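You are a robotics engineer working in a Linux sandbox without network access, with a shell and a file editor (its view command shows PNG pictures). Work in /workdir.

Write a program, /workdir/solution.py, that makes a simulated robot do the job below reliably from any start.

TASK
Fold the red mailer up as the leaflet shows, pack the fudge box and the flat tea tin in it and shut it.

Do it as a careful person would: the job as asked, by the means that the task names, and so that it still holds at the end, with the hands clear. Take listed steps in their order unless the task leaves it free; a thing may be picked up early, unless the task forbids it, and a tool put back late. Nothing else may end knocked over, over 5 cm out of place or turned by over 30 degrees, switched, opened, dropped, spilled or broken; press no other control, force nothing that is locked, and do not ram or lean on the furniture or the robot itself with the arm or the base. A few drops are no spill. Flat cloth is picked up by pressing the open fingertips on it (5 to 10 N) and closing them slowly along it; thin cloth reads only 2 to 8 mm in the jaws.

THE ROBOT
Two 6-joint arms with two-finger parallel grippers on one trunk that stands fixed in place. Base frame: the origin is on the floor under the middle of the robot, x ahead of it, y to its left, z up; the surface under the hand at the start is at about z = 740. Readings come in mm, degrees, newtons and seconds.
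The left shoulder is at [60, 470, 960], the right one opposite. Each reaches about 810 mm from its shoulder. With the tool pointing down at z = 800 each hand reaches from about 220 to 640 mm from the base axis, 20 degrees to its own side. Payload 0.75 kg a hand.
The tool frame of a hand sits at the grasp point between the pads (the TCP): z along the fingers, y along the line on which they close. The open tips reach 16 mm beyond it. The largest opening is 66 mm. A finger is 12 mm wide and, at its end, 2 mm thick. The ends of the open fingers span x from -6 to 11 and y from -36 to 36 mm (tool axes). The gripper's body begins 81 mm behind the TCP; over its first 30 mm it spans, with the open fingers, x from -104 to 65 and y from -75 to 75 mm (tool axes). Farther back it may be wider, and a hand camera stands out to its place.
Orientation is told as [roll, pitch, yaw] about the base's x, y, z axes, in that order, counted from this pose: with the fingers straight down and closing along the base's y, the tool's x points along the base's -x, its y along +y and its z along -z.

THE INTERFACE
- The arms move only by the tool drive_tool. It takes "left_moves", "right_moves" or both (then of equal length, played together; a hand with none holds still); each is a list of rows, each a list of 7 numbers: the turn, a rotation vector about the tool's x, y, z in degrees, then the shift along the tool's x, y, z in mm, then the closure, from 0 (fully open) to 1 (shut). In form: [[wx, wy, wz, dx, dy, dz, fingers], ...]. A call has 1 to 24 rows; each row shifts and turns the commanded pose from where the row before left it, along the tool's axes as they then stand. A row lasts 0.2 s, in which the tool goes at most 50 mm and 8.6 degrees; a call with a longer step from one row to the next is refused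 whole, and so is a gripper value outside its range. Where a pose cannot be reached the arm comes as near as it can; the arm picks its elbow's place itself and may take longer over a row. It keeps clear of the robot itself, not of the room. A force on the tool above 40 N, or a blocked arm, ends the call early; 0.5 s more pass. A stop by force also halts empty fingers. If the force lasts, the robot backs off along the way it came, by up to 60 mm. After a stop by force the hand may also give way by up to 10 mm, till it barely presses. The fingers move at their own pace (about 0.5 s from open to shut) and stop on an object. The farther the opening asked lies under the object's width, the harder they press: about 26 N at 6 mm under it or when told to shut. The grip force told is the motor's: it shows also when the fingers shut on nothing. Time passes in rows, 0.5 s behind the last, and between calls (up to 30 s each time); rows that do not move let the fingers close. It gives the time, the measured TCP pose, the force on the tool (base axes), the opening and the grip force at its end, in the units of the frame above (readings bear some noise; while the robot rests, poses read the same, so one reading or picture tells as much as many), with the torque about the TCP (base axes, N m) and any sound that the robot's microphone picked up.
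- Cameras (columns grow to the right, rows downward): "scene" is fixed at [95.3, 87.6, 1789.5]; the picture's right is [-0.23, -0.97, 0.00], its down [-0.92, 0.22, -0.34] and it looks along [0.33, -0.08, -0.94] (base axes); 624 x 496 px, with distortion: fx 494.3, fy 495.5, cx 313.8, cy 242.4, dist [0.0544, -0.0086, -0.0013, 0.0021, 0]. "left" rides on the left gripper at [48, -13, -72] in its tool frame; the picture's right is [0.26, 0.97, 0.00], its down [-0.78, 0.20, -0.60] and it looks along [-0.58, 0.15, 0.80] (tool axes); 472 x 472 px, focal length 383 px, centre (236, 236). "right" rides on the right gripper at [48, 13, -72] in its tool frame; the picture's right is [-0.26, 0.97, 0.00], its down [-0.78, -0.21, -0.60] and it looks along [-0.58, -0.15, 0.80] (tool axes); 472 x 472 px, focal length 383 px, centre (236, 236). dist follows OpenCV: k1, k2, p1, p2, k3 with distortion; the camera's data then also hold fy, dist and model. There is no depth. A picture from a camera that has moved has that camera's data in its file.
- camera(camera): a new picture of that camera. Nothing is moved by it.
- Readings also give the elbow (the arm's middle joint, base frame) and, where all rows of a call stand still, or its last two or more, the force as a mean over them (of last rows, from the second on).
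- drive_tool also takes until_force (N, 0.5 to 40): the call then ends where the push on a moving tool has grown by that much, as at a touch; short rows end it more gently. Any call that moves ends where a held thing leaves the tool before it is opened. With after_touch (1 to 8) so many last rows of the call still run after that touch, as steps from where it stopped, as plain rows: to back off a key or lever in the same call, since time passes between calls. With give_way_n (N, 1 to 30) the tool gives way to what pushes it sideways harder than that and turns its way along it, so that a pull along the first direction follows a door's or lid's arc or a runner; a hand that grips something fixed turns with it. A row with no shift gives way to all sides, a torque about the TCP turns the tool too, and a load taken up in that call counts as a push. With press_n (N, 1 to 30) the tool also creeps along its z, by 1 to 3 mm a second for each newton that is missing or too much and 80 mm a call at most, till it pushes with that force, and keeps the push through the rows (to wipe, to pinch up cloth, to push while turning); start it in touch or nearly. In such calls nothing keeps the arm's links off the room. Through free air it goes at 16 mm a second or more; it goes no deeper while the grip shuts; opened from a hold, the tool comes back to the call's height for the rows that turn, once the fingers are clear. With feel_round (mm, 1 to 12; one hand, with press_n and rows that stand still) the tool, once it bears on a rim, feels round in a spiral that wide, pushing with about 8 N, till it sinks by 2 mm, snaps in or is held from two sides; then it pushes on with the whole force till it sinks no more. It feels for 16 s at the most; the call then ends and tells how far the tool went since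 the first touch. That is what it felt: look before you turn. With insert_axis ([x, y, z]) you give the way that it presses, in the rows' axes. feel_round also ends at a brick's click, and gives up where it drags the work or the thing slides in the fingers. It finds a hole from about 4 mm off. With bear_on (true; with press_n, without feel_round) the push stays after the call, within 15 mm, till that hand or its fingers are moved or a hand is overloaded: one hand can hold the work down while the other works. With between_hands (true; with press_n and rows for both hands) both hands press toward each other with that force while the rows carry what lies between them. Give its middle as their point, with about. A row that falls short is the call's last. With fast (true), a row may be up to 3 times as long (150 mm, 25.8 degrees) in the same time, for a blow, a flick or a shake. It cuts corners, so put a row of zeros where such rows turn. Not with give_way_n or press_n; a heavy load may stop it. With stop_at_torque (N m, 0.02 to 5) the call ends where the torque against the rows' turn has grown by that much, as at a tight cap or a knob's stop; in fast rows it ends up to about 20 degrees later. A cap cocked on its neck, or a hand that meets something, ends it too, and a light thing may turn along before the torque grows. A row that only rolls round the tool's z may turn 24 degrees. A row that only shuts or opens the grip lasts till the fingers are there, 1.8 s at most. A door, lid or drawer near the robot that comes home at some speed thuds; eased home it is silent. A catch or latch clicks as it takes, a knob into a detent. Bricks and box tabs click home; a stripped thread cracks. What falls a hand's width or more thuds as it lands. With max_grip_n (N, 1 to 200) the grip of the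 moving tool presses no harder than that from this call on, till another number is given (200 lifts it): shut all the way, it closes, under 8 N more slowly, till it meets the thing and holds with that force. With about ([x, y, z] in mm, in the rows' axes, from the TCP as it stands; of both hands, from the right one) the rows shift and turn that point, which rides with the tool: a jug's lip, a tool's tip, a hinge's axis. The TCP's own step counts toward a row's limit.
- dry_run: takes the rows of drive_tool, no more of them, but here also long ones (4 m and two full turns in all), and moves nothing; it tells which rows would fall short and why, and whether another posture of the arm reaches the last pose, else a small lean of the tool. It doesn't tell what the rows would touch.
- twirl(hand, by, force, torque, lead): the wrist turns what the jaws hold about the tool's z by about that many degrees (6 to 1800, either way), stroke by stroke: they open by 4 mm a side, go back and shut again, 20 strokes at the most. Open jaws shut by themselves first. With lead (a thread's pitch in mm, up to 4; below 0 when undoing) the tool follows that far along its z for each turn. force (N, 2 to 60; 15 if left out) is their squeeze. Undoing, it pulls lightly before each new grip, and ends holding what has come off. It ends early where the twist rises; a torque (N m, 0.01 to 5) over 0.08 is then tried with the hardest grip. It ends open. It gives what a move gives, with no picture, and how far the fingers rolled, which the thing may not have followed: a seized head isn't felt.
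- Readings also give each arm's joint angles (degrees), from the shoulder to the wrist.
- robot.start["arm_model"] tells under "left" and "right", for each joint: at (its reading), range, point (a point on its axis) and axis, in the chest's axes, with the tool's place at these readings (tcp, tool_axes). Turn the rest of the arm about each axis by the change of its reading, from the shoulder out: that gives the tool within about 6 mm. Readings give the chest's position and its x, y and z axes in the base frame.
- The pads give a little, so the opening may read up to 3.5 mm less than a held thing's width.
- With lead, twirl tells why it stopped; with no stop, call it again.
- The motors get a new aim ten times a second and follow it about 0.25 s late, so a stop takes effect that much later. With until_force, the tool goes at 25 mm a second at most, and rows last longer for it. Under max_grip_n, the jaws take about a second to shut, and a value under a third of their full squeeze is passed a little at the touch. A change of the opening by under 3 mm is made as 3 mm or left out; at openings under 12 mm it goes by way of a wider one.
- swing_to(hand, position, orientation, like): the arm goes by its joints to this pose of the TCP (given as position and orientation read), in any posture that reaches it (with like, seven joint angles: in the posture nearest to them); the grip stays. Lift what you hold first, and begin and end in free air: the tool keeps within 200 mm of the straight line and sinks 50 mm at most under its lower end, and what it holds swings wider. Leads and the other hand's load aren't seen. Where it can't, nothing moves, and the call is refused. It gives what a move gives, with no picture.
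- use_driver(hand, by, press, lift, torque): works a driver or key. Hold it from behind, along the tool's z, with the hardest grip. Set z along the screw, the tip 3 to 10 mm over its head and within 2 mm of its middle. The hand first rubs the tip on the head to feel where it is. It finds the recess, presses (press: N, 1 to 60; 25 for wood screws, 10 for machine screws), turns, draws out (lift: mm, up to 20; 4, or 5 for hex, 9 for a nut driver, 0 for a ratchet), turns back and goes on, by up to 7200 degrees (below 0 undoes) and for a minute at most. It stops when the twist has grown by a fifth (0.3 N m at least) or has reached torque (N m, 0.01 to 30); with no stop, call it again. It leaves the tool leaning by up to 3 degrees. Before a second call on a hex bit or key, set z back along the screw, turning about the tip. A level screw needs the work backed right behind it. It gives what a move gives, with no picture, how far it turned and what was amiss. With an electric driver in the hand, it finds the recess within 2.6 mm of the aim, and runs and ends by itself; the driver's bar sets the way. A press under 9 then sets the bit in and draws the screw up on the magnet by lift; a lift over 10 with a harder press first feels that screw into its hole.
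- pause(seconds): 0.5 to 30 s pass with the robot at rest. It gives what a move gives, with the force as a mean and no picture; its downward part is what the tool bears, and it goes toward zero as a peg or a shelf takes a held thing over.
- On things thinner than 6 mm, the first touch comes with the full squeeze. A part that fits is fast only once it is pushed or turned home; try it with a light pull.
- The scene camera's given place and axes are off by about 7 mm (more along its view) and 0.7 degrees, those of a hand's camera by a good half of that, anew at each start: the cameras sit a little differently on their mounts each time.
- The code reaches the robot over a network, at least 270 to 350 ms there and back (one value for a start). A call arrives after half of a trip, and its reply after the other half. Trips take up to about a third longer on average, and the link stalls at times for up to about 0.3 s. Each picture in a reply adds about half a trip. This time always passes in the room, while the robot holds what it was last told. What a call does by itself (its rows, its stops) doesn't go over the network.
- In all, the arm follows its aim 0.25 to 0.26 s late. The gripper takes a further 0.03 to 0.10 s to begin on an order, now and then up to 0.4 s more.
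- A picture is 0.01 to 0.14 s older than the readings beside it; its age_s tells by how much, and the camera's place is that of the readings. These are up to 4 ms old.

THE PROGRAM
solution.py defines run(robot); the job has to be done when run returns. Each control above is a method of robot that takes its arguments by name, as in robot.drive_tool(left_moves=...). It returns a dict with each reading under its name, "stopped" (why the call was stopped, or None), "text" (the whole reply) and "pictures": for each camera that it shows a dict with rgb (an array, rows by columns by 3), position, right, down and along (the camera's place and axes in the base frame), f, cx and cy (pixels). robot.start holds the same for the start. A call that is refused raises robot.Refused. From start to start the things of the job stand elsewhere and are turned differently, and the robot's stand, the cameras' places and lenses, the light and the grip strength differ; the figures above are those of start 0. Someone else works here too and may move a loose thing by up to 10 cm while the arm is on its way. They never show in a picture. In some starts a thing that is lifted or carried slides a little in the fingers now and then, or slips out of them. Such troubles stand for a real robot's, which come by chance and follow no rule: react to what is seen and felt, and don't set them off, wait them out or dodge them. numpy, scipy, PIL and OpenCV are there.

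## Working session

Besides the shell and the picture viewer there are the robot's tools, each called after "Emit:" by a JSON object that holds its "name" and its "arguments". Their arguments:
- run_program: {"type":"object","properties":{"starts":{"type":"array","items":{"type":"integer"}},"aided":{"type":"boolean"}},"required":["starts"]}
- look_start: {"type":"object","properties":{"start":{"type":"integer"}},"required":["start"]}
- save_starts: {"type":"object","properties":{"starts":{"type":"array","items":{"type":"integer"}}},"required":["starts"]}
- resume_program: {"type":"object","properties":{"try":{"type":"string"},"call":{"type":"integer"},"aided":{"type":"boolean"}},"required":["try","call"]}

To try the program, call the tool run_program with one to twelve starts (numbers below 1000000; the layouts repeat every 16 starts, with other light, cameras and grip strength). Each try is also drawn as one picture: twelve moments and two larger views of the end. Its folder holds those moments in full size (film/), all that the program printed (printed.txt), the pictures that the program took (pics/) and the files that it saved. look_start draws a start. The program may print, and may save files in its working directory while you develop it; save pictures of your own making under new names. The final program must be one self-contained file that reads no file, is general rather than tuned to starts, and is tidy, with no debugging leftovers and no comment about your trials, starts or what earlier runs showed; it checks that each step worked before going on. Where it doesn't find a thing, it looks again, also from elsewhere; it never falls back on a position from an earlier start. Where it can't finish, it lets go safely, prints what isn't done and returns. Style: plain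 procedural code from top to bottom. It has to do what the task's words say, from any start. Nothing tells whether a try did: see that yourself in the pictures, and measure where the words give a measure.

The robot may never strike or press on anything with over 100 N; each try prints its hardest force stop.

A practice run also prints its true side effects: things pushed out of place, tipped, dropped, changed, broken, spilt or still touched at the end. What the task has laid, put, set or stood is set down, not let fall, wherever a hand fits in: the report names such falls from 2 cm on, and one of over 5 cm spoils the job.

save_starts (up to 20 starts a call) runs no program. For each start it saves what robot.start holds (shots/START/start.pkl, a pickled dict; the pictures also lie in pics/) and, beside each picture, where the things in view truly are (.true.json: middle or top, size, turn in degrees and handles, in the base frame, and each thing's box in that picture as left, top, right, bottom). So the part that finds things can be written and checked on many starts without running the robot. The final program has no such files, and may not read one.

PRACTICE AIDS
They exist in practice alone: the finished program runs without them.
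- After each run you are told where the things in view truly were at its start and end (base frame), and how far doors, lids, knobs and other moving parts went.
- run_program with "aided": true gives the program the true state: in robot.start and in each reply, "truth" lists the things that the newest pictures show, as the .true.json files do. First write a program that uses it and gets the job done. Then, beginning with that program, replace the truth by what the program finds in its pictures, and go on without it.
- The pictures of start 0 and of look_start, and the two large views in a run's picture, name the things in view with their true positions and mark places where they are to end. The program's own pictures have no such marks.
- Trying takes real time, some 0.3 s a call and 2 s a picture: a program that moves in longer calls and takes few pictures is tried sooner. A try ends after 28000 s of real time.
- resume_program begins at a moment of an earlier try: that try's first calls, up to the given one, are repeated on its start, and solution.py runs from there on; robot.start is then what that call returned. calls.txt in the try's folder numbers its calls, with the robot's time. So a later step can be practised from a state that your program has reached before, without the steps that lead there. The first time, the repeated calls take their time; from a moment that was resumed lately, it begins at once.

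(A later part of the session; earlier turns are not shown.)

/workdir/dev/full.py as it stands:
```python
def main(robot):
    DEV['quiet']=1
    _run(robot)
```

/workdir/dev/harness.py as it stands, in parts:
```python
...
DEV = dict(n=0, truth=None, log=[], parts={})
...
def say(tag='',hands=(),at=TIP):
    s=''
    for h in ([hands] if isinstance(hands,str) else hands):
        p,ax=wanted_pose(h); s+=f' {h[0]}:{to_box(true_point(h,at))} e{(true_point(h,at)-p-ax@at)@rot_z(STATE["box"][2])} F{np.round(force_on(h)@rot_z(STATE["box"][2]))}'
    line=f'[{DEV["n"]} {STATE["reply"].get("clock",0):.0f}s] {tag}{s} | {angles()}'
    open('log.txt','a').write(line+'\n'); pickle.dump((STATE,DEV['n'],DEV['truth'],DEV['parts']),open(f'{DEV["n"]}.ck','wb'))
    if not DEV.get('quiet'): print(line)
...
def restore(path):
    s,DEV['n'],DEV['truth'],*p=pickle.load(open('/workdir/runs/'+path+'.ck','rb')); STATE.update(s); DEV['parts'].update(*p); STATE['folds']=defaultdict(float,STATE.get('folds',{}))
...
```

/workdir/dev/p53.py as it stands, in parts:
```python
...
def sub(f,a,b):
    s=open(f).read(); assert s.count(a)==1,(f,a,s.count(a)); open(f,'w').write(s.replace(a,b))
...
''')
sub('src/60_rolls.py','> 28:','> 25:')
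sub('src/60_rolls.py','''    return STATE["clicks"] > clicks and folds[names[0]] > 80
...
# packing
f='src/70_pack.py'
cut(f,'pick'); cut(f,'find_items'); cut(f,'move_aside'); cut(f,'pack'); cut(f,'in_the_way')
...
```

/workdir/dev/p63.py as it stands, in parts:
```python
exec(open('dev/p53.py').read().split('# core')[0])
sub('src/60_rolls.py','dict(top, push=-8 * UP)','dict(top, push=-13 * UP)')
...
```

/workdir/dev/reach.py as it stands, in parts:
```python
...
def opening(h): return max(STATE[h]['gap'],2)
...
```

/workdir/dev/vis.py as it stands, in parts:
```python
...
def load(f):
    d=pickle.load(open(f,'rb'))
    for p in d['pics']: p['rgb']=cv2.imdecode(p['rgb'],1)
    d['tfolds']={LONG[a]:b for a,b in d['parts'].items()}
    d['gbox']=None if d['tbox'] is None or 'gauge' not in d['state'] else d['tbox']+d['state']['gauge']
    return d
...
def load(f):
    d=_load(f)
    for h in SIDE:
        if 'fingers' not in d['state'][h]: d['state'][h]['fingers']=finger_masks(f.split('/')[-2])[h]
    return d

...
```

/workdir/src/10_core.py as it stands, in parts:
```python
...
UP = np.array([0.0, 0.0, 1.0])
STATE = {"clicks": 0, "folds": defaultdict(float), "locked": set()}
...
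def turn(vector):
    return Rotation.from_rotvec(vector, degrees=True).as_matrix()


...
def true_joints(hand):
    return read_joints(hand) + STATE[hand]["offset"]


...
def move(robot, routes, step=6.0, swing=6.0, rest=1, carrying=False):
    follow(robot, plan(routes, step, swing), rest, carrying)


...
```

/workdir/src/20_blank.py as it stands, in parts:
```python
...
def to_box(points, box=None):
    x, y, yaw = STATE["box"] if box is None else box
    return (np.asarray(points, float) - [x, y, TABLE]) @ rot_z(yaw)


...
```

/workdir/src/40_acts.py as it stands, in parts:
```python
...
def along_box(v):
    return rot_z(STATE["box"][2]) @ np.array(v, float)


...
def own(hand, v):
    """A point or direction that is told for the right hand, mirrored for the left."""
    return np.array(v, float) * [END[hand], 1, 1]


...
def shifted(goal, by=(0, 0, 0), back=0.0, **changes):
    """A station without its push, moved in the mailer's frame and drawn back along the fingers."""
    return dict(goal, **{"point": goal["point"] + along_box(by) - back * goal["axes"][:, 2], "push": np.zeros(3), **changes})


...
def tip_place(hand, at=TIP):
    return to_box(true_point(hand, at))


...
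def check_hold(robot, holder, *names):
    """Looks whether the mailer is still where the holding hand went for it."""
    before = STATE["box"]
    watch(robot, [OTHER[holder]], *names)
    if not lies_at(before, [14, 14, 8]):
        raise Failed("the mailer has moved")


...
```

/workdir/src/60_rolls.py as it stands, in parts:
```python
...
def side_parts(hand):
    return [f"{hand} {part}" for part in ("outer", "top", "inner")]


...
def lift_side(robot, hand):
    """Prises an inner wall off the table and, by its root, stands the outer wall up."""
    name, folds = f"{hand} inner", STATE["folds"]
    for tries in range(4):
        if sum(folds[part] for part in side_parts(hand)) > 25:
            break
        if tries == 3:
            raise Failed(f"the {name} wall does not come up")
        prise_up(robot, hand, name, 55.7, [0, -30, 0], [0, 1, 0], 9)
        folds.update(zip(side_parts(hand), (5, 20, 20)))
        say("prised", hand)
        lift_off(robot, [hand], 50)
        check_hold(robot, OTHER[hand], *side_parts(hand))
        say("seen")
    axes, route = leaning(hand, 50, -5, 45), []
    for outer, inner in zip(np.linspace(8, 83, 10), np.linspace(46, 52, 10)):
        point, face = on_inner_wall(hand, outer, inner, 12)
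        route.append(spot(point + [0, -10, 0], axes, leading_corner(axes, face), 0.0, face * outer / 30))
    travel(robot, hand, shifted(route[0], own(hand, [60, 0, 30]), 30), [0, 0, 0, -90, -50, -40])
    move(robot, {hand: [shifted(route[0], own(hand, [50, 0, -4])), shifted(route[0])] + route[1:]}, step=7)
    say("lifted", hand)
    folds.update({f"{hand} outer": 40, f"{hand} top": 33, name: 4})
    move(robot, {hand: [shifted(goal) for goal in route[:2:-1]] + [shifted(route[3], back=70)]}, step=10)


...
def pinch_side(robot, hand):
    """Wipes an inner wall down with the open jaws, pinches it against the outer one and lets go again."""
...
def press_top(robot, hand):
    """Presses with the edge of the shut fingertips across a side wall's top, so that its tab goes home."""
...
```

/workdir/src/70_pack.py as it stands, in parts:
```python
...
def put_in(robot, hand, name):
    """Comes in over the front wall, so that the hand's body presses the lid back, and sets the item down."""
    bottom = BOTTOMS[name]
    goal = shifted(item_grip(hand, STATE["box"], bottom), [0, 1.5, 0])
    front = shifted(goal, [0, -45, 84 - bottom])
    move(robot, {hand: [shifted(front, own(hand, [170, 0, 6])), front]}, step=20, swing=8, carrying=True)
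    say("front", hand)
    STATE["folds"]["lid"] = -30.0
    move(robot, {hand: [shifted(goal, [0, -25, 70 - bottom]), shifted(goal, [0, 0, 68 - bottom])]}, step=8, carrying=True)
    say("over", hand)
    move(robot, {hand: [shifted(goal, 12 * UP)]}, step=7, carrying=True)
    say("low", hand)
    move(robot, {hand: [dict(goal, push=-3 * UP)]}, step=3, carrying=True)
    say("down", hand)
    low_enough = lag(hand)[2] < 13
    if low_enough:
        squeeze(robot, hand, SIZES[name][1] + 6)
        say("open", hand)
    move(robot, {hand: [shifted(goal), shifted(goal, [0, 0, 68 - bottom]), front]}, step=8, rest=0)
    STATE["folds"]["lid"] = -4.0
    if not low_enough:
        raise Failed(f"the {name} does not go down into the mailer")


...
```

```bash
cd /workdir; F='s/ [LR](be|fe|in|out|top)=-?[0-9]+//g'; echo 38; grep -B14 -A3 AGAIN runs/063_start38/log.txt | sed -E "$F" | cut -c1-150; echo 45;  grep -B7 -A1 -m1 '!!' runs/063_start45/log.txt | cut -c1-170; echo 42; grep -B3 -A4 -m1 '!!' runs/063_start42/log.txt | cut -c1-170
```

```text
38
   ** 412 fudge right top 760.0 0.69 [388.1  10.4 271.6] [389.0, -1.0, 751.0] -89.0
   ** 412 flat  right top 777.0 0.55 [386.5  -9.6  90.8] [224.0, -394.0, 748.0] 105.0
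   ** 415 flat  scene top 757.0 0.87 [ 230.  -392.2  285.4] [224.0, -394.0, 748.0] 105.0
[419 1187s] hold l:[-84.5  -2.2  62.6] e[-0.3 -0.1 -1.8] F[-1.  3. 20.] | B=89 F=89 LID=-6 box 390 3 741 yaw -92 tilt 0
   ~~ 422 agree 0.90 box [391.2   8.1 -91.7] err [1.2 2.7 0.1] 
   ** 425 flat  right top 757.0 0.89 [ 226.9 -390.3  465.7] [224.0, -394.0, 748.0] 105.0
[426 1208s] above r:[ 408.7 -153.6   35.1] e[ 1.7 -2.6 -0.9] F[-0.  1.  3.] | B=89 F=89 LID=-6 box 389 3 741 yaw -92 tilt 0
   ** 427 flat  right top 757.0 0.87 [ 227.4 -389.4  285.1] [224.0, -394.0, 748.0] 105.0
[428 1212s] around r:[ 407.  -148.3    7.4] e[1.4 0.6 1.4] F[ 5. -6. 22.] | B=89 F=89 LID=-6 box 389 3 741 yaw -92 tilt 0
[429 1214s] grip 54.6 r:[ 406.4 -147.5    6.8] e[0.8 1.5 0.8] F[ 3. -4. 16.] | B=89 F=89 LID=-6 box 389 3 741 yaw -92 tilt 0
[431 1222s] front r:[  6.7 -44.7  89.2] e[ 2.7 -1.2 -0.8] F[ 2. -1.  1.] | B=89 F=90 LID=-6 box 389 3 741 yaw -92 tilt 0
[432 1225s] over r:[ 4.9 -0.7 74.6] e[ 0.9 -2.2  0.6] F[ 5. -4. -2.] | B=88 F=90 LID=-11 box 389 3 741 yaw -92 tilt 0
[433 1227s] low r:[ 1.3 17.1 66.4] e[-2.7 15.6 28.4] F[ 1.  4. 18.] | B=89 F=90 LID=-21 box 389 3 741 yaw -92 tilt 0
[434 1229s] down r:[ 1.1 21.4 63.3] e[-2.9 19.9 37.3] F[ 6.  1. 27.] | B=91 F=90 LID=-26 box 389 3 741 yaw -92 tilt 0
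[435 1233s] AGAIN packing the flat tea tin the flat tea tin does not go down into the mailer | B=89 F=90 LID=-10 box 389 3 741 yaw -92 tilt 0
   ~~ 453 agree 0.91 box [390.9   7.4 -91.4] err [1.4 2.3 0.3] 
   ** 454 fudge scene top 760.0 0.78 [388.9   2.3 272. ] [388.0, -2.0, 751.0] -89.0
   ** 454 flat  scene top 777.0 0.50 [384.7   3.  451.9] [374.0, -391.0, 748.0] 89.0
45
   ** 37 fudge scene top 757.0 0.71 [263.5 357.2 148.2] [269.0, 352.0, 748.0] 148.0
   ** 38 flat  scene top 757.0 0.94 [ 349.3 -318.9  112.4] [351.0, -321.0, 748.0] 112.0
   ** 41 flat  right top 757.0 0.95 [ 348.3 -317.6  292.5] [351.0, -321.0, 748.0] 112.0
[42 100s] above r:[322.2 -44.4  31.2] e[ 0.9 -1.9 -4.8] F[-0. -0.  2.] |  box 330 -1 741 yaw -79 tilt 0
   ** 43 flat  right top 757.0 0.88 [ 348.7 -317.5  472.1] [351.0, -321.0, 748.0] 112.0
[44 103s] around r:[320.2 -41.9   2.4] e[-0.5 -0.9 -3.6] F[-0. -1.  1.] |  box 330 -1 741 yaw -79 tilt 0
[45 105s] grip 52.8 r:[320.1 -41.5   2.3] e[-0.6 -0.6 -3.7] F[ 0. -1.  1.] |  box 330 -1 741 yaw -79 tilt 0
   !! 48 stopped in row 1 (right hand): the force on the tool passed its limit at 40 N (the readings are from after the stop); the commanded pose is now the me
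[48 110s] AGAIN clearing room round the mailer a move was stopped (stopped in row 1 (right hand): the force on the tool passed its limit at 40 N (the readings are from af
42
[88 230s] drag 0.0 0.0 l:[-120.4 -157.5    4.4] e[-0.  -1.8  0.6] F[-4.  5.  7.] r:[ 46.7 -67.4   5. ] e[3.5 1.2 1.3] F[-2. -5.  2.] |  box 350 30 741 yaw -128 tilt 0
[89 232s] drag 0.0 0.0 l:[-111.6 -162.8    4.5] e[-0.1 -2.8  0.7] F[-5.  3.  9.] r:[ 44.9 -55.6   5.1] e[3.1 0.5 1.3] F[ 2. -4.  9.] |  box 349 28 741 yaw -123 tilt 0
[90 233s] drag 0.0 0.0 l:[-105.4 -163.8    4.6] e[-3.1 -0.5  0.8] F[-7.  3. 10.] r:[ 43.3 -49.    4.5] e[ 4.1 -5.2  0.7] F[10. -6. 18.] |  box 349 26 741 yaw -121 tilt 0
   !! 91 stopped in row 2 (right hand): the force on the tool passed its limit at 40 N (the readings are from after the stop); the commanded pose is now the me
[91 234s] shoved l:[ -99.  -165.4    4.8] e[ 0.2 -0.   0.4] F[ 1. -1.  1.] r:[ 40.1 -47.4   6.9] e[ 0.   0.2 -0. ] F[-1.  0.  0.] |  box 350 26 741 yaw -120 tilt 0
   ~~ 100 agree 0.79 box [ 348.    26.1 -120.2] err [-0.3  0.5 -0.3] 
   ~~ 107 agree 0.75 box [ 348.3   27.7 -120.7] err [-1.6  1.1  0.2] 
[108 281s] drag 0.0 1.7 l:[-119.7    6.3    4.7] e[-2.4  0.7  0.9] F[2. 7. 6.] r:[119.2  10.6   4.8] e[2.7 4.4 1.1] F[ 7.  5. 20.] |  box 349 31 741 yaw -120 tilt 0
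```

```bash
cd /workdir; cat > /tmp/a.py <<'EOF'
import sys,pickle; sys.path.insert(0,'/workdir'); import solution as S, numpy as np
for n in (429,431,432,433,434,435):
    st,_,tr,_=pickle.load(open(f'runs/063_start38/{n}.ck','rb')); S.STATE.update(st)
    t=[a for a in tr if a['name'].startswith('flat')]
    b=st['box']-st['gauge']
    print(n,[(S.to_box(a['centre'],b).round(),a['yaw'],a['tilt']) for a in t],S.tip_place('right'),S.opening('right'),st['right']['want'],S.true_joints('right')-st['right']['want'], S.tip_place('left'))
EOF
python3 /tmp/a.py; grep -E '\] (over|low|down) [lr]:' runs/063_start3[69]/log.txt runs/063_start38/log.txt| grep -v Lfe=- | sed -E 's/ [LR](be|fe|in|out|top)=-?[0-9]+//g' | cut -c10-140; grep -n -E '^43[0-5]' runs/063_start38/calls.txt | cut -c1-150; ls runs/063_start38/pics | grep -E '^4[23]'
```

```text
429 [(array([ 403., -150.,    8.]), 105.0, 0)] [ 406.4 -147.5    6.8] 54.6 [ 10.8  14.4 146.8  20.2  33.4  68.1] [-0.2 -0.1 -0.4 -0.5  0.4 -0.2] [-84.7  -2.3  62. ]
431 [(array([  4., -45.,  91.]), 87.0, 11)] [  6.7 -44.7  89.2] 54.6 [ 56.2  39.4  72.8   7.5  57.8 144.5] [-0.1 -0.2  0.5  0.2  0.1 -0.4] [-84.6  -2.6  62. ]
432 [(array([ 3., -2., 77.]), 88.0, 11)] [ 4.9 -0.7 74.6] 54.6 [ 52.2  46.   63.7   8.1  60.8 140.5] [ 0.1 -0.3  0.5  0.1  0.  -0.2] [-84.6  -2.6  61.9]
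433 [(array([-1., 16., 69.]), 87.0, 14)] [ 1.3 17.1 66.4] 54.6 [ 52.2  49.1  65.    8.5  56.4 139.8] [-0.9 -2.5 -0.6 -0.6 -0.2 -0.8] [-84.6  -2.6  61.9]
434 [(array([-2., 20., 66.]), 88.0, 15)] [ 1.1 21.4 63.3] 54.6 [ 52.2  50.3  65.2   8.6  55.  139.5] [-1.1 -3.4 -0.5 -1.1 -0.3 -1.2] [-84.6  -2.6  61.8]
435 [(array([  4., -45.,  89.]), 87.0, 8)] [  6.7 -44.3  86.3] 54.3 [ 56.2  39.4  72.8   7.5  57.8 144.5] [ 0.   0.4 -0.1 -0.2  0.5 -0. ] [-84.5  -3.2  61.6]
start36/log.txt:[434 1257s] over l:[-3.1 -1.5 73.7] e[ 0.9 -3.  -0.3] F[-1. -1.  0.] | B=87 F=90 LID=-10 box 383 0 742 yaw -92 tilt
start36/log.txt:[435 1260s] low l:[-3.6  0.  25.1] e[ 0.4 -1.5  4.1] F[ 1. -1.  3.] | B=85 F=90 LID=-17 box 384 0 741 yaw -93 tilt 
start36/log.txt:[436 1262s] down l:[-3.9 -1.  10.9] e[ 0.1 -2.5  1.9] F[-2. -2.  7.] | B=85 F=89 LID=-23 box 384 0 741 yaw -93 tilt
start36/log.txt:[471 1365s] over r:[ 4.8 -1.4 70.8] e[ 0.8 -2.9 -3.2] F[ 4. -4.  1.] | B=89 F=90 LID=-13 box 384 0 741 yaw -93 tilt
start36/log.txt:[472 1367s] low r:[ 4.7 -0.8 37.6] e[ 0.7 -2.3 -0.4] F[-1. -1.  1.] | B=88 F=90 LID=-18 box 384 0 741 yaw -93 tilt 
start36/log.txt:[473 1369s] down r:[ 6.2 -1.6 22.5] e[ 2.2 -3.1 -3.5] F[ 1. -2.  6.] | B=87 F=90 LID=-22 box 384 0 741 yaw -93 tilt
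start39/log.txt:[453 1236s] over l:[-4.3 -0.6 72.1] e[-0.3 -2.1 -1.9] F[-4. -5.  0.] | B=87 F=90 LID=-10 box 373 -4 742 yaw -86 til
start39/log.txt:[454 1239s] low l:[-1.8 -1.1 24.5] e[ 2.2 -2.6  3.5] F[ 1. -2.  4.] | B=85 F=90 LID=-17 box 373 -4 741 yaw -86 tilt
start39/log.txt:[455 1241s] down l:[-2.5 -1.9  8.6] e[ 1.5 -3.4 -0.4] F[-0. -2.  8.] | B=85 F=88 LID=-25 box 373 -4 741 yaw -86 til
start39/log.txt:[491 1345s] over r:[ 3.4  0.2 69.9] e[-0.6 -1.3 -4.1] F[ 5. -4.  0.] | B=89 F=90 LID=-15 box 373 -4 741 yaw -86 til
start39/log.txt:[492 1348s] low r:[ 3.9  0.3 33.4] e[-0.1 -1.2 -4.6] F[ 0. -1.  2.] | B=88 F=90 LID=-20 box 373 -4 741 yaw -86 tilt
start39/log.txt:[493 1350s] down r:[ 4.2  0.4 25. ] e[ 0.2 -1.1 -1. ] F[ 3. -2. 10.] | B=87 F=90 LID=-22 box 373 -4 741 yaw -86 til
start38/log.txt:[395 1116s] over l:[-3.7 -1.3 72.7] e[ 0.3 -2.8 -1.3] F[-5. -5.  0.] | B=87 F=90 LID=-10 box 384 -1 742 yaw -88 til
start38/log.txt:[396 1119s] low l:[-2.5  1.4 25.2] e[ 1.5 -0.1  4.2] F[-1. -1.  6.] | B=86 F=89 LID=-11 box 390 2 741 yaw -92 tilt 
start38/log.txt:[397 1121s] down l:[-2.9  3.8 15. ] e[1.1 2.3 6. ] F[-2.  0. 12.] | B=85 F=86 LID=-15 box 390 2 741 yaw -92 tilt 0
start38/log.txt:[432 1225s] over r:[ 4.9 -0.7 74.6] e[ 0.9 -2.2  0.6] F[ 5. -4. -2.] | B=88 F=90 LID=-11 box 389 3 741 yaw -92 tilt
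start38/log.txt:[433 1227s] low r:[ 1.3 17.1 66.4] e[-2.7 15.6 28.4] F[ 1.  4. 18.] | B=89 F=90 LID=-21 box 389 3 741 yaw -92 tilt 
start38/log.txt:[434 1229s] down r:[ 1.1 21.4 63.3] e[-2.9 19.9 37.3] F[ 6.  1. 27.] | B=91 F=90 LID=-26 box 389 3 741 yaw -92 tilt
start38/log.txt:[476 1347s] over r:[ 4.3 -0.1 73.1] e[ 0.3 -1.6 -0.9] F[ 4. -5. -0.] | B=89 F=90 LID=-13 box 388 2 741 yaw -92 tilt
start38/log.txt:[477 1349s] low r:[ 0.5 17.8 65.3] e[-3.5 16.3 27.3] F[-0.  6. 17.] | B=90 F=90 LID=-23 box 388 2 741 yaw -92 tilt 
start38/log.txt:[478 1351s] down r:[ 6.4  1.6 24.1] e[ 2.4  0.1 -1.9] F[ 2. -2.  9.] | B=87 F=90 LID=-22 box 388 2 741 yaw -92 tilt
430:430 1216.2 s drive_tool
431:431 1221.9 s drive_tool
432:432 1224.6 s drive_tool
433:433 1227.1 s drive_tool
434:434 1229.0 s drive_tool
435:435 1232.8 s drive_tool
421_scene.json
421_scene.png
427_scene.json
427_scene.png
428_left.json
428_left.png
431_left.json
431_left.png
433_left.json
433_left.png
```

```bash
cd /workdir; cat > dev/p64.py <<'EOF'
exec(open('dev/p53.py').read().split('# core')[0])
sub('src/60_rolls.py','zip(np.linspace(8, 83, 10), np.linspace(46, 52, 10))','zip(np.linspace(2, 83, 11), np.linspace(46, 52, 11))')
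sub('src/60_rolls.py','own(hand, [50, 0, -4])','own(hand, [50, 0, 0])')
sub('src/60_rolls.py','''    move(robot, {hand: [shifted(route[0], own(hand, [50, 0, 0])), shifted(route[0])] + route[1:]}, step=7)
''','''    move(robot, {hand: [shifted(route[0], own(hand, [50, 0, 0])), shifted(route[0])]}, step=7, rest=0)
    say("under", hand, route[0]["at"])
    move(robot, {hand: route[1:4]}, step=7, rest=0)
    say("lifting", hand, route[0]["at"])
    move(robot, {hand: route[4:]}, step=7)
''')
sub('src/70_pack.py','''    move(robot, {hand: [shifted(goal, [0, -25, 70 - bottom]), shifted(goal, [0, 0, 68 - bottom])]}, step=8, carrying=True)
    say("over", hand)
    move(robot, {hand: [shifted(goal, 12 * UP)]}, step=7, carrying=True)
''','''    leant = dict(goal, axes=turn(along_box([7, 0, 0])) @ goal["axes"])
    move(robot, {hand: [shifted(leant, [0, y, z - bottom]) for y, z in ((-25, 73), (-4, 71))]}, step=8, carrying=True)
    say("over", hand)
    move(robot, {hand: [shifted(leant, [0, -3, 38 - bottom]), shifted(goal, 9 * UP)]}, step=7, swing=3, carrying=True)
''')
sub('src/70_pack.py','''    """Comes in over the front wall, so that the hand's body presses the lid back, and sets the item down."""''','''    """Comes in over the front wall and sets the item down.

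    The hand's body presses the lid back; it leans away until it is below the tuck flap's crease, where it would catch."""''')
EOF
python3 dev/p64.py;  cat > dev/e.py <<'EOF'
def main(robot):
    DEV['terse']=1
    restore('063_start32/402'); h='left'; names=side_parts(h)
    lift_side(robot,h); check_hold(robot,'right',*names)
    if STATE['folds'][names[0]]>25:
        pinch_side(robot,h); press_top(robot,h)
EOF
dev/b.sh dev/e.py
```

```text
built
```

Emit:
{"name": "resume_program", "arguments": {"try": "063_start32", "call": 402, "aided": true}}

```text
start 32: the program ran to its end; ended at 1152 s after 13 calls; force stops 0; side effects: gift mailer front is still touched; picture: runs/064_start32/film.png
truly, at the start (base frame, mm): red mailer middle [405.0, -6.0, 741.0], turned 131.0 degrees; fudge box middle [398.0, 407.0, 748.0], turned -116.0 degrees; red mailer inside top [402.0, -9.0, 743.0], turned 131.0 degrees; flat tea tin middle [391.0, -290.0, 748.0], turned 57.0 degrees; red mailer lid middle [285.0, -110.0, 741.0], turned to -0.0 degrees (shut 90.0, open 0.0); red mailer left lid wing middle [348.0, -185.0, 741.0], turned to 0.0 degrees (shut 90.0, open 0.0); red mailer back wall middle [344.0, -59.0, 741.0], turned to -0.0 degrees (shut 90.0, open 0.0); red mailer tuck flap middle [228.0, -159.0, 741.0], turned to -0.0 degrees (shut 90.0, open 0.0); red mailer left back ear middle [416.0, -139.0, 741.0], turned to 0.0 degrees (shut 90.0, open 0.0); red mailer right inner wall middle [287.0, 131.0, 741.0], turned to -0.0 degrees (shut 90.0, open 0.0); red mailer right wall top middle [307.0, 107.0, 741.0], turned to -0.0 degrees (shut 90.0, open 0.0); red mailer right outer wall middle [328.0, 83.0, 741.0], turned to -0.0 degrees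 (shut 90.0, open 0.0); red mailer right front ear middle [395.0, 127.0, 741.0], turned to -0.0 degrees (shut 90.0, open 0.0); red mailer right lid wing middle [220.0, -36.0, 741.0], turned to 0.0 degrees (shut 90.0, open 0.0); red mailer left outer wall middle [482.0, -95.0, 741.0], turned to -0.0 degrees (shut 90.0, open 0.0); red mailer right back ear middle [275.0, 24.0, 741.0], turned to 0.0 degrees (shut 90.0, open 0.0)
truly, at the end (base frame, mm): red mailer middle [380.0, -7.0, 742.0], turned -92.0 degrees; fudge box middle [398.0, 407.0, 748.0], turned -116.0 degrees; red mailer inside top [384.0, -7.0, 743.0], turned -92.0 degrees; flat tea tin middle [384.0, -392.0, 748.0], turned 42.0 degrees; red mailer right front ear middle [349.0, -91.0, 769.0], turned to 89.4 degrees (shut 90.0, open 0.0); red mailer front wall middle [329.0, -5.0, 770.0], turned to 90.2 degrees (shut 90.0, open 0.0); red mailer right inner wall middle [378.0, -88.0, 771.0], turned to 84.6 degrees (shut 90.0, open 0.0); red mailer right wall top middle [378.0, -92.0, 799.0], turned to 94.7 degrees (shut 90.0, open 0.0); red mailer right outer wall middle [378.0, -95.0, 771.0], turned to 89.5 degrees (shut 90.0, open 0.0); red mailer right back ear middle [407.0, -93.0, 770.0], turned to 89.4 degrees (shut 90.0, open 0.0); red mailer back wall middle [432.0, -8.0, 771.0], turned to 88.8 degrees (shut 90.0, open 0.0); red mailer right lid wing middle [431.0, -106.0, 850.0], turned to 0.4 degrees (shut 90.0, open 0.0); red mailer lid middle [434.0, -8.0, 850.0], turned to -0.1 degrees (shut 90.0, open 0.0); red mailer left front ear middle [354.0, 80.0, 769.0], turned to 88.1 degrees (shut 90.0, open 0.0); red mailer left back ear middle [413.0, 79.0, 770.0], turned to 85.3 degrees (shut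 90.0, open 0.0); red mailer tuck flap middle [436.0, -8.0, 925.0], turned to 0.3 degrees (shut 90.0, open 0.0)
truly, parts that move: red mailer lid turns from 90 (shut) to 0 (open) degrees: -0 at the start, -0.3 to 0.3 on the way, -0.1 at the end; red mailer left lid wing turns from 90 (shut) to 0 (open) degrees: 0 at the start, 0 to 0.4 on the way, 0.2 at the end; red mailer back wall turns from 90 (shut) to 0 (open) degrees: -0 at the start, -0.1 to 144.6 on the way, 88.8 at the end; red mailer tuck flap turns from 90 (shut) to 0 (open) degrees: -0 at the start, -0 to 0.5 on the way, 0.3 at the end; red mailer left back ear turns from 90 (shut) to 0 (open) degrees: 0 at the start, -22.4 to 161.6 on the way, 85.3 at the end; red mailer right inner wall turns from 90 (shut) to 0 (open) degrees: -0 at the start, -0.1 to 109.1 on the way, 84.6 at the end; red mailer right wall top turns from 90 (shut) to 0 (open) degrees: -0 at the start, -0 to 95.2 on the way, 94.7 at the end; red mailer right outer wall turns from 90 (shut) to 0 (open) degrees: -0 at the start, -0 to 91 on the way, 89.5 at the end
[406 1128s] under l:[-161.8  -10.7   13.1] e[-1.4 -0.7 -2.6] F[-2. -1.  2.] | B=89 F=90 Lin=61 Ltop=3 box 380 -7 742 yaw -92 tilt 0
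[407 1130s] lifting l:[-148.   -10.4   44.8] e[-0.3 -0.4  0.2] F[-2. -0. -2.] | B=89 F=90 Lin=83 Lout=9 Ltop=7 box 380 -7 742 yaw -92 tilt 0
[408 1134s] lifted l:[-82.4 -14.2  70. ] e[ 0.8 -4.6 -4.8] F[-2. -3.  0.] | B=89 F=90 Lin=52 box 380 -7 742 yaw -92 tilt 0
   ~~ 415 agree 0.90 box [381.   -0.9 -90.4] err [ 1.  -0.7  0.8] Lout=-0(0) Ltop=24 Lin=26
```

```bash
cd /workdir; wc -l src/*.py dev/harness.py dev/e.py dev/full.py; cat src/10_core.py
```

```text
  402 src/10_core.py
  280 src/20_blank.py
   44 src/30_model.py
  184 src/35_survey.py
  164 src/40_acts.py
  101 src/45_place.py
   67 src/50_walls.py
   51 src/55_ears.py
  151 src/60_rolls.py
   91 src/65_items.py
  142 src/70_pack.py
  172 src/80_lid.py
   72 src/90_run.py
  131 dev/harness.py
    6 dev/e.py
    3 dev/full.py
 2061 total
import re
from collections import defaultdict

import cv2
import numpy as np
from scipy.ndimage import gaussian_filter, map_coordinates
from scipy.optimize import minimize
from scipy.spatial.transform import Rotation

# Lengths are in mm, angles in degrees, forces in N.

SIDE = {"left": 1, "right": -1}
OTHER = {"left": "right", "right": "left"}
TABLE = 740.0
UP = np.array([0.0, 0.0, 1.0])
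STATE = {"clicks": 0, "folds": defaultdict(float), "locked": set()}


class Failed(Exception):
    """A step did not work."""


# ---------------------------------------------------------------- geometry

def unit(v):
    v = np.array(v, float)
    return v / np.linalg.norm(v)


def turn(vector):
    return Rotation.from_rotvec(vector, degrees=True).as_matrix()


def turn_of(matrix):
    return Rotation.from_matrix(matrix).as_rotvec(degrees=True)


def rot_x(a):
    c, s = np.cos(np.radians(a)), np.sin(np.radians(a))
    return np.array([[1, 0, 0], [0, c, -s], [0, s, c]])


def rot_y(a):
    c, s = np.cos(np.radians(a)), np.sin(np.radians(a))
    return np.array([[c, 0, s], [0, 1, 0], [-s, 0, c]])


def rot_z(a):
    c, s = np.cos(np.radians(a)), np.sin(np.radians(a))
    return np.array([[c, -s, 0], [s, c, 0], [0, 0, 1]])


def cos(a):
    return np.cos(np.radians(a))


def sin(a):
    return np.sin(np.radians(a))


def heading(v):
    return np.degrees(np.arctan2(v[1], v[0]))


def wrap(a, period=360):
    return (a + period / 2) % period - period / 2


def frame(z, x):
    """Tool axes with the fingers along z and the tool's x as near as can be to x."""
    z, x = unit(z), np.array(x, float)
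    x = unit(x - z * (x @ z))
    return np.column_stack([x, np.cross(z, x), z])


def fit(misfit, start, spread, scales, rounds=4, guess=None):
    """Least squares that heeds outliers less and less; `spread` is how far each unknown may be from `start`."""
    start, spread = np.array(start, float), np.array(spread, float)
    x, nudges = ((start if guess is None else guess) - start) / spread, np.minimum(0.02, 0.05 / spread)
    for scale in np.repeat(scales, rounds):
        r = misfit(start + x * spread)
        slopes = np.array([(misfit(start + (x + nudge) * spread) - r) / nudge.sum() for nudge in np.diag(nudges)]).T
        weighted = slopes.T / (1 + (r / scale) ** 2) / (2 * scale) ** 2
        x = x - np.linalg.solve(weighted @ slopes + np.eye(len(x)), weighted @ r + x)
    return start + x * spread


# ---------------------------------------------------------------- the arms

FLANGE = np.array([[0.0, 0, 1], [0, 1, 0], [-1, 0, 0]])
TOOL_DOWN = np.diag([-1.0, 1, -1])
LIMITS = np.array([[-175, 175], [-104, 70], [2, 178], [-175, 175], [-105, 126], [-175, 175.0]])
FRICTION = np.array([0.16, 1.15, 0.45, 0.14, 0.17, 0.22])  # degrees that a moving joint trails its aim
STIFFNESS = np.array([2.5, 3.2, 3.2, 1.4, 2.2, 0.4])  # N m per degree
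PARKED = np.array([-10.0, -10, 80, 0, 100, 0])
ALOFT = np.array([22.0, -4, 106])
WATCHING = np.r_[ALOFT, 14, 72, -82]
TIP = np.array([3.0, 0, 16])


def shoulder(hand):
    return np.array([60.0, 470 * SIDE[hand], 960])


def chain(hand, q):
    """TCP, tool axes, and a point on and the axis of each joint."""
    s, base = SIDE[hand], shoulder(hand)
    a0 = rot_z(-s * q[0])
    a1 = a0 @ rot_y(q[1])
    a2 = a1 @ rot_y(q[2] - 90)
    a3 = a2 @ rot_x(-s * q[3])
    a4 = a3 @ rot_y(q[4])
    a5 = a4 @ rot_x(-s * q[5])
    elbow = base + a1 @ [60, 0, 300]
    wrist = elbow + 300 * a2[:, 0]
    points = np.array([base, base, elbow, wrist, wrist, wrist])
    axes = np.array([-s * UP, a0[:, 1], a1[:, 1], -s * a2[:, 0], a3[:, 1], -s * a4[:, 0]])
    return wrist + 199.7 * a5[:, 0], a5 @ FLANGE, points, axes


def forward(hand, q):
    return chain(hand, q)[:2]


def inverse(hand, p, axes, near=(0, 0, 0, 0, 60, 0)):
    """Joint angles for a TCP pose, or None where it is out of reach."""
    s, flange = SIDE[hand], axes @ FLANGE.T
    w = p - 199.7 * flange[:, 0] - shoulder(hand)
    span, upper, crook = np.linalg.norm(w), np.hypot(60, 300), np.arctan2(60, 300)
    if not 100 < span < upper + 299.5:
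        return None
    at_shoulder = np.arccos((upper ** 2 + span ** 2 - 300 ** 2) / (2 * upper * span))
    at_elbow = np.arccos((upper ** 2 + 300 ** 2 - span ** 2) / (2 * upper * 300))
    lift = np.degrees(np.arctan2(np.hypot(w[0], w[1]), w[2]) - at_shoulder - crook)
    bend = np.degrees(np.pi - at_elbow + crook)
    m = (rot_z(heading(w)) @ rot_y(lift + bend - 90)).T @ flange
    found = [np.array([-s * heading(w), lift, bend, -s * heading((-k * m[2, 0], k * m[1, 0])),
                       k * np.degrees(np.arccos(np.clip(m[0, 0], -1, 1))), -s * heading((k * m[0, 2], k * m[0, 1]))])
             for k in (1, -1)]
    return min(found, key=lambda q: np.abs(q - near)[3:].sum())


def within_limits(q, margin=2):
    return q is not None and np.all(q > LIMITS[:, 0] + margin) and np.all(q < LIMITS[:, 1] - margin)


def joint_torques(hand, q, point, force):
    _, _, points, axes = chain(hand, q)
    return (np.cross((point - points) / 1000, force) * axes).sum(1)


def sag(hand, q):
    """How far the joints settle beyond their aim under the arm's weight."""
    p, axes, points, _ = chain(hand, q)
    masses = ((0.8, 0.4 * points[0] + 0.6 * points[2]), (0.7, (points[2] + points[3]) / 2), (0.9, p - 125 * axes[:, 2]))
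    out = rot_z(-SIDE[hand] * q[0])[:, 0]
    torque = sum(0.00981 * mass * (centre - points[0]) @ out for mass, centre in masses)
    return np.array([0, 1.4 + 0.22 * (torque - 7.3), 0.1, 0, 0, 0])


def read_pose(hand):
    reply = STATE["reply"]
    axes = Rotation.from_euler("xyz", reply[hand + "_orientation"], degrees=True).as_matrix() @ TOOL_DOWN
    return np.array(reply[hand + "_position"], float), axes


def read_joints(hand):
    told = np.delete(np.array(STATE["reply"][hand + "_joint angles"], float), 2)
    q = inverse(hand, *read_pose(hand), told)
    return told if q is None or np.abs(q - told).max() > 1 else (q + told) / 2


def true_joints(hand):
    return read_joints(hand) + STATE[hand]["offset"]


def true_pose(hand):
    """Where the TCP is, going by the readings and the calibration."""
    q, (p, axes) = read_joints(hand), read_pose(hand)
    p0, axes0 = forward(hand, q)
    p1, axes1 = forward(hand, q + STATE[hand]["offset"])
    return p + p1 - p0, axes1


def true_point(hand, point=TIP):
    p, axes = true_pose(hand)
    return p + axes @ point


def wanted_pose(hand):
    return forward(hand, STATE[hand]["want"])


def opening(hand):
    return STATE["reply"][hand + "_grip_width"]


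def lag(hand):
    """How far the fingertips are from where they are wanted."""
    p, axes = wanted_pose(hand)
    return true_point(hand) - p - axes @ TIP


def force_on(hand):
    reply = STATE["reply"]
    return np.array(reply.get(hand + "_mean force", reply[hand + "_wrist_force"]), float)


def start_from_here(hand):
    """After a stop the robot holds both arms where they are."""
    arm = STATE[hand]
    arm.update(want=true_joints(hand), way=np.zeros(6), push=np.zeros(3))
    arm["aim"] = aim_for(hand)


def aim_for(hand):
    """The pose to command so that the soft joints come to the wanted angles and give the wanted push."""
    arm = STATE[hand]
    q = arm["want"]
    p, axes = forward(hand, q)
    load = joint_torques(hand, q, p + axes @ TIP, arm["push"]) / STIFFNESS
    aim = q - arm["offset"] - sag(hand, q) + FRICTION * arm["way"] + load
    return forward(hand, np.clip(aim, LIMITS[:, 0] + 1, LIMITS[:, 1] - 1))


def send(robot, aims, **options):
    """Plays lists of (position, axes, closure), one list for each hand; returns how many rows were left by a stop."""
    count = len(next(iter(aims.values())))
    for first in range(0, count, 24):
        moves = {}
        for hand, poses in aims.items():
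            p, axes = STATE[hand]["aim"]
            moves[hand + "_moves"] = []
            for p1, axes1, closure in poses[first:first + 24]:
                row = [*turn_of(axes.T @ axes1), *axes.T @ (p1 - p), closure]
                moves[hand + "_moves"].append([float(v) for v in row])
                p, axes = p1, axes1
            STATE[hand]["aim"] = p, axes
        STATE["reply"] = robot.drive_tool(**moves, **options)
        STATE["clicks"] += "click" in str(STATE["reply"].get("heard"))
        if STATE["reply"]["stopped"]:
            for hand in SIDE:
                start_from_here(hand)
            row = re.search(r"row (\d+)", STATE["reply"]["stopped"])
            return max(count - first - (int(row.group(1)) if row else 1) + 1, 1)
    return 0


def limit_grip(robot, hand, force=200):
    send(robot, {hand: [(*STATE[hand]["aim"], 1 - STATE[hand]["gap"] / 66)]}, max_grip_n=force)


def aim_rows(paths, rest):
    """The poses to command for joint paths, and for each the step of the paths that it belongs to."""
    aims, steps = {hand: [] for hand in paths}, []

    def add_row(step):
        new = {hand: aim_for(hand) for hand in paths}
        old = {hand: aims[hand][-1][:2] if aims[hand] else STATE[hand]["aim"] for hand in paths}
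        turns = {hand: turn_of(old[hand][1].T @ new[hand][1]) for hand in paths}
        parts = int(max(max(np.linalg.norm(new[h][0] - old[h][0]) / 48, np.linalg.norm(turns[h]) / 8.4) for h in paths)) + 1
        steps.extend([step] * parts)
        for hand in paths:
            for k in np.arange(1, parts + 1) / parts:
                aims[hand].append((old[hand][0] + k * (new[hand][0] - old[hand][0]), old[hand][1] @ turn(k * turns[hand]),
                                   float(np.clip(1 - STATE[hand]["gap"] / 66, 0, 1))))

    for i in range(max(len(path) for path in paths.values()) + rest):
        now = {hand: path[min(i, len(path) - 1)] for hand, path in paths.items()}
        reverses = False
        for hand, (q, _, _) in now.items():
            arm = STATE[hand]
            way = np.clip(arm["way"] + (q - arm["want"]) / 0.06, -1, 1)
            reverses |= np.any((np.abs(way - arm["way"]) * FRICTION > 0.8) & (np.abs(q - arm["want"]) > 0.15))
            arm["way"] = way
        if reverses:
            add_row(i)
        for hand, (q, gap, push) in now.items():
            STATE[hand].update(want=q, gap=gap, push=push)
        add_row(i)
    return aims, steps


def follow(robot, paths, rest=1, carrying=False):
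    """Plays lists of (true joint angles, opening, push), one list for each hand.

    Card that slides between the fingers counts to the robot as lost: that ends the move only while `carrying`."""
    for _ in range(6):
        holding = {hand: [(STATE[hand]["want"], STATE[hand]["gap"], STATE[hand]["push"])] for hand in SIDE
                   if hand not in paths and STATE[hand]["push"].any()}
        aims, steps = aim_rows(paths, rest)
        left = send(robot, aims)
        if not left:
            return
        if carrying or "held thing" not in STATE["reply"]["stopped"]:
            break
        paths = {hand: path[min(max(steps[-left] - 1, 0), len(path) - 1):] for hand, path in paths.items()}
        paths.update(holding)
        for hand, path in paths.items():
            STATE[hand]["gap"] = path[0][1]
    raise Failed(f"a move was stopped ({STATE['reply']['stopped']})")


def station(point, axes, at=TIP, gap=None, push=(0, 0, 0)):
    """A pose on the way: the tool's point `at` lies on `point`; the opening and push are those on arrival."""
    return dict(point=np.array(point, float), axes=axes, at=np.array(at, float), gap=gap, push=np.array(push, float))


def plan(routes, step=6.0, swing=6.0):
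    """Joint paths through lists of stations; the hands pass their n-th stations together."""
    paths = {hand: [] for hand in routes}
    now = {hand: (STATE[hand]["want"], STATE[hand]["gap"], STATE[hand]["push"]) for hand in routes}
    for i in range(max(len(route) for route in routes.values())):
        legs, rows = {}, 1
        for hand, route in routes.items():
            goal = route[min(i, len(route) - 1)]
            p, axes = forward(hand, now[hand][0])
            start, vector = p + axes @ goal["at"], turn_of(axes.T @ goal["axes"])
            gap = now[hand][1] if goal["gap"] is None else goal["gap"]
            legs[hand] = goal, start, axes, vector, gap
            rows = max(rows, np.linalg.norm(goal["point"] - start) / step, np.linalg.norm(vector) / swing,
                       abs(gap - now[hand][1]) / (4 * step), np.linalg.norm(goal["push"] - now[hand][2]) / 5)
        rows = int(np.ceil(rows - 0.01))
        for hand, (goal, start, axes, vector, gap) in legs.items():
            q, gap0, push0 = now[hand]
            for k in np.arange(1, rows + 1) / rows:
                turned = axes @ turn(k * vector)
                point = start + k * (goal["point"] - start)
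                q = inverse(hand, point - turned @ goal["at"], turned, q)
                if not within_limits(q, -3):
                    raise Failed(f"the {hand} arm cannot reach {np.round(point)}")
                paths[hand].append((q, gap0 + k * (gap - gap0), push0 + k * (goal["push"] - push0)))
            now[hand] = paths[hand][-1]
    return paths


def move(robot, routes, step=6.0, swing=6.0, rest=1, carrying=False):
    follow(robot, plan(routes, step, swing), rest, carrying)


def squeeze(robot, hand, gap):
    """Opens or shuts the jaws where they are, and gives the opening that they come to."""
    follow(robot, {hand: [(STATE[hand]["want"], gap, STATE[hand]["push"])]}, rest=3)
    return opening(hand)


def dwell(robot, seconds):
    """A crease that is held bent for a while springs back less."""
    STATE["reply"] = robot.pause(seconds=seconds)


def joint_line(hand, q0, q1, step=40.0):
    count = 1
    while True:
        line = [q0 + (q1 - q0) * k / count for k in range(count + 1)]
        poses = [forward(hand, q) for q in line]
        if all(np.linalg.norm(a[0] - b[0]) < step and np.linalg.norm(turn_of(a[1].T @ b[1])) < 7.5
               for a, b in zip(poses, poses[1:])):
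            return line[1:]
        count += max(1, count // 4)


def swing_joints(robot, goals, gap=None, step=40.0, rest=2):
    """Takes hands through free air, by their joints, through lists of joint angles."""
    paths = {}
    for hand, postures in goals.items():
        line = [STATE[hand]["want"]]
        for q in postures:
            line += joint_line(hand, line[-1], q, step)
        line.insert(-1, 0.3 * line[-2] + 0.7 * line[-1])
        paths[hand] = [(q, STATE[hand]["gap"] if gap is None else gap, np.zeros(3)) for q in line[1:]]
    follow(robot, paths, rest)


def swing_to(robot, hand, q):
    """Lets the robot itself bring a free hand to a posture; its aim is known afterwards."""
    before = dict(STATE[hand])
    STATE[hand].update(want=q, way=np.zeros(6), push=np.zeros(3))
    p, axes = aim_for(hand)
    angles = Rotation.from_matrix(axes @ TOOL_DOWN).as_euler("xyz", degrees=True)
    try:
        STATE["reply"] = robot.swing_to(hand=hand, position=p.tolist(), orientation=angles.tolist(),
                                        like=np.insert(q, 2, 0).tolist())
    except robot.Refused as refusal:
        STATE[hand] = before
        raise Failed(f"a swing was refused ({refusal})")
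    STATE[hand]["aim"] = p, axes
    if STATE["reply"]["stopped"]:
        for hand in SIDE:
            start_from_here(hand)


def take_arms(robot):
    """Parks both arms, out of the scene camera's way, at a known aim."""
    STATE["reply"] = robot.start
    for hand in SIDE:
        p, axes = read_pose(hand)
        picture = robot.start["pictures"][hand]
        STATE[hand] = dict(offset=np.zeros(6), gap=66.0, lens=axes.T @ (picture["position"] - p),
                           view=axes.T @ camera_axes(picture))
    for hand in SIDE:
        swing_to(robot, hand, PARKED)
```

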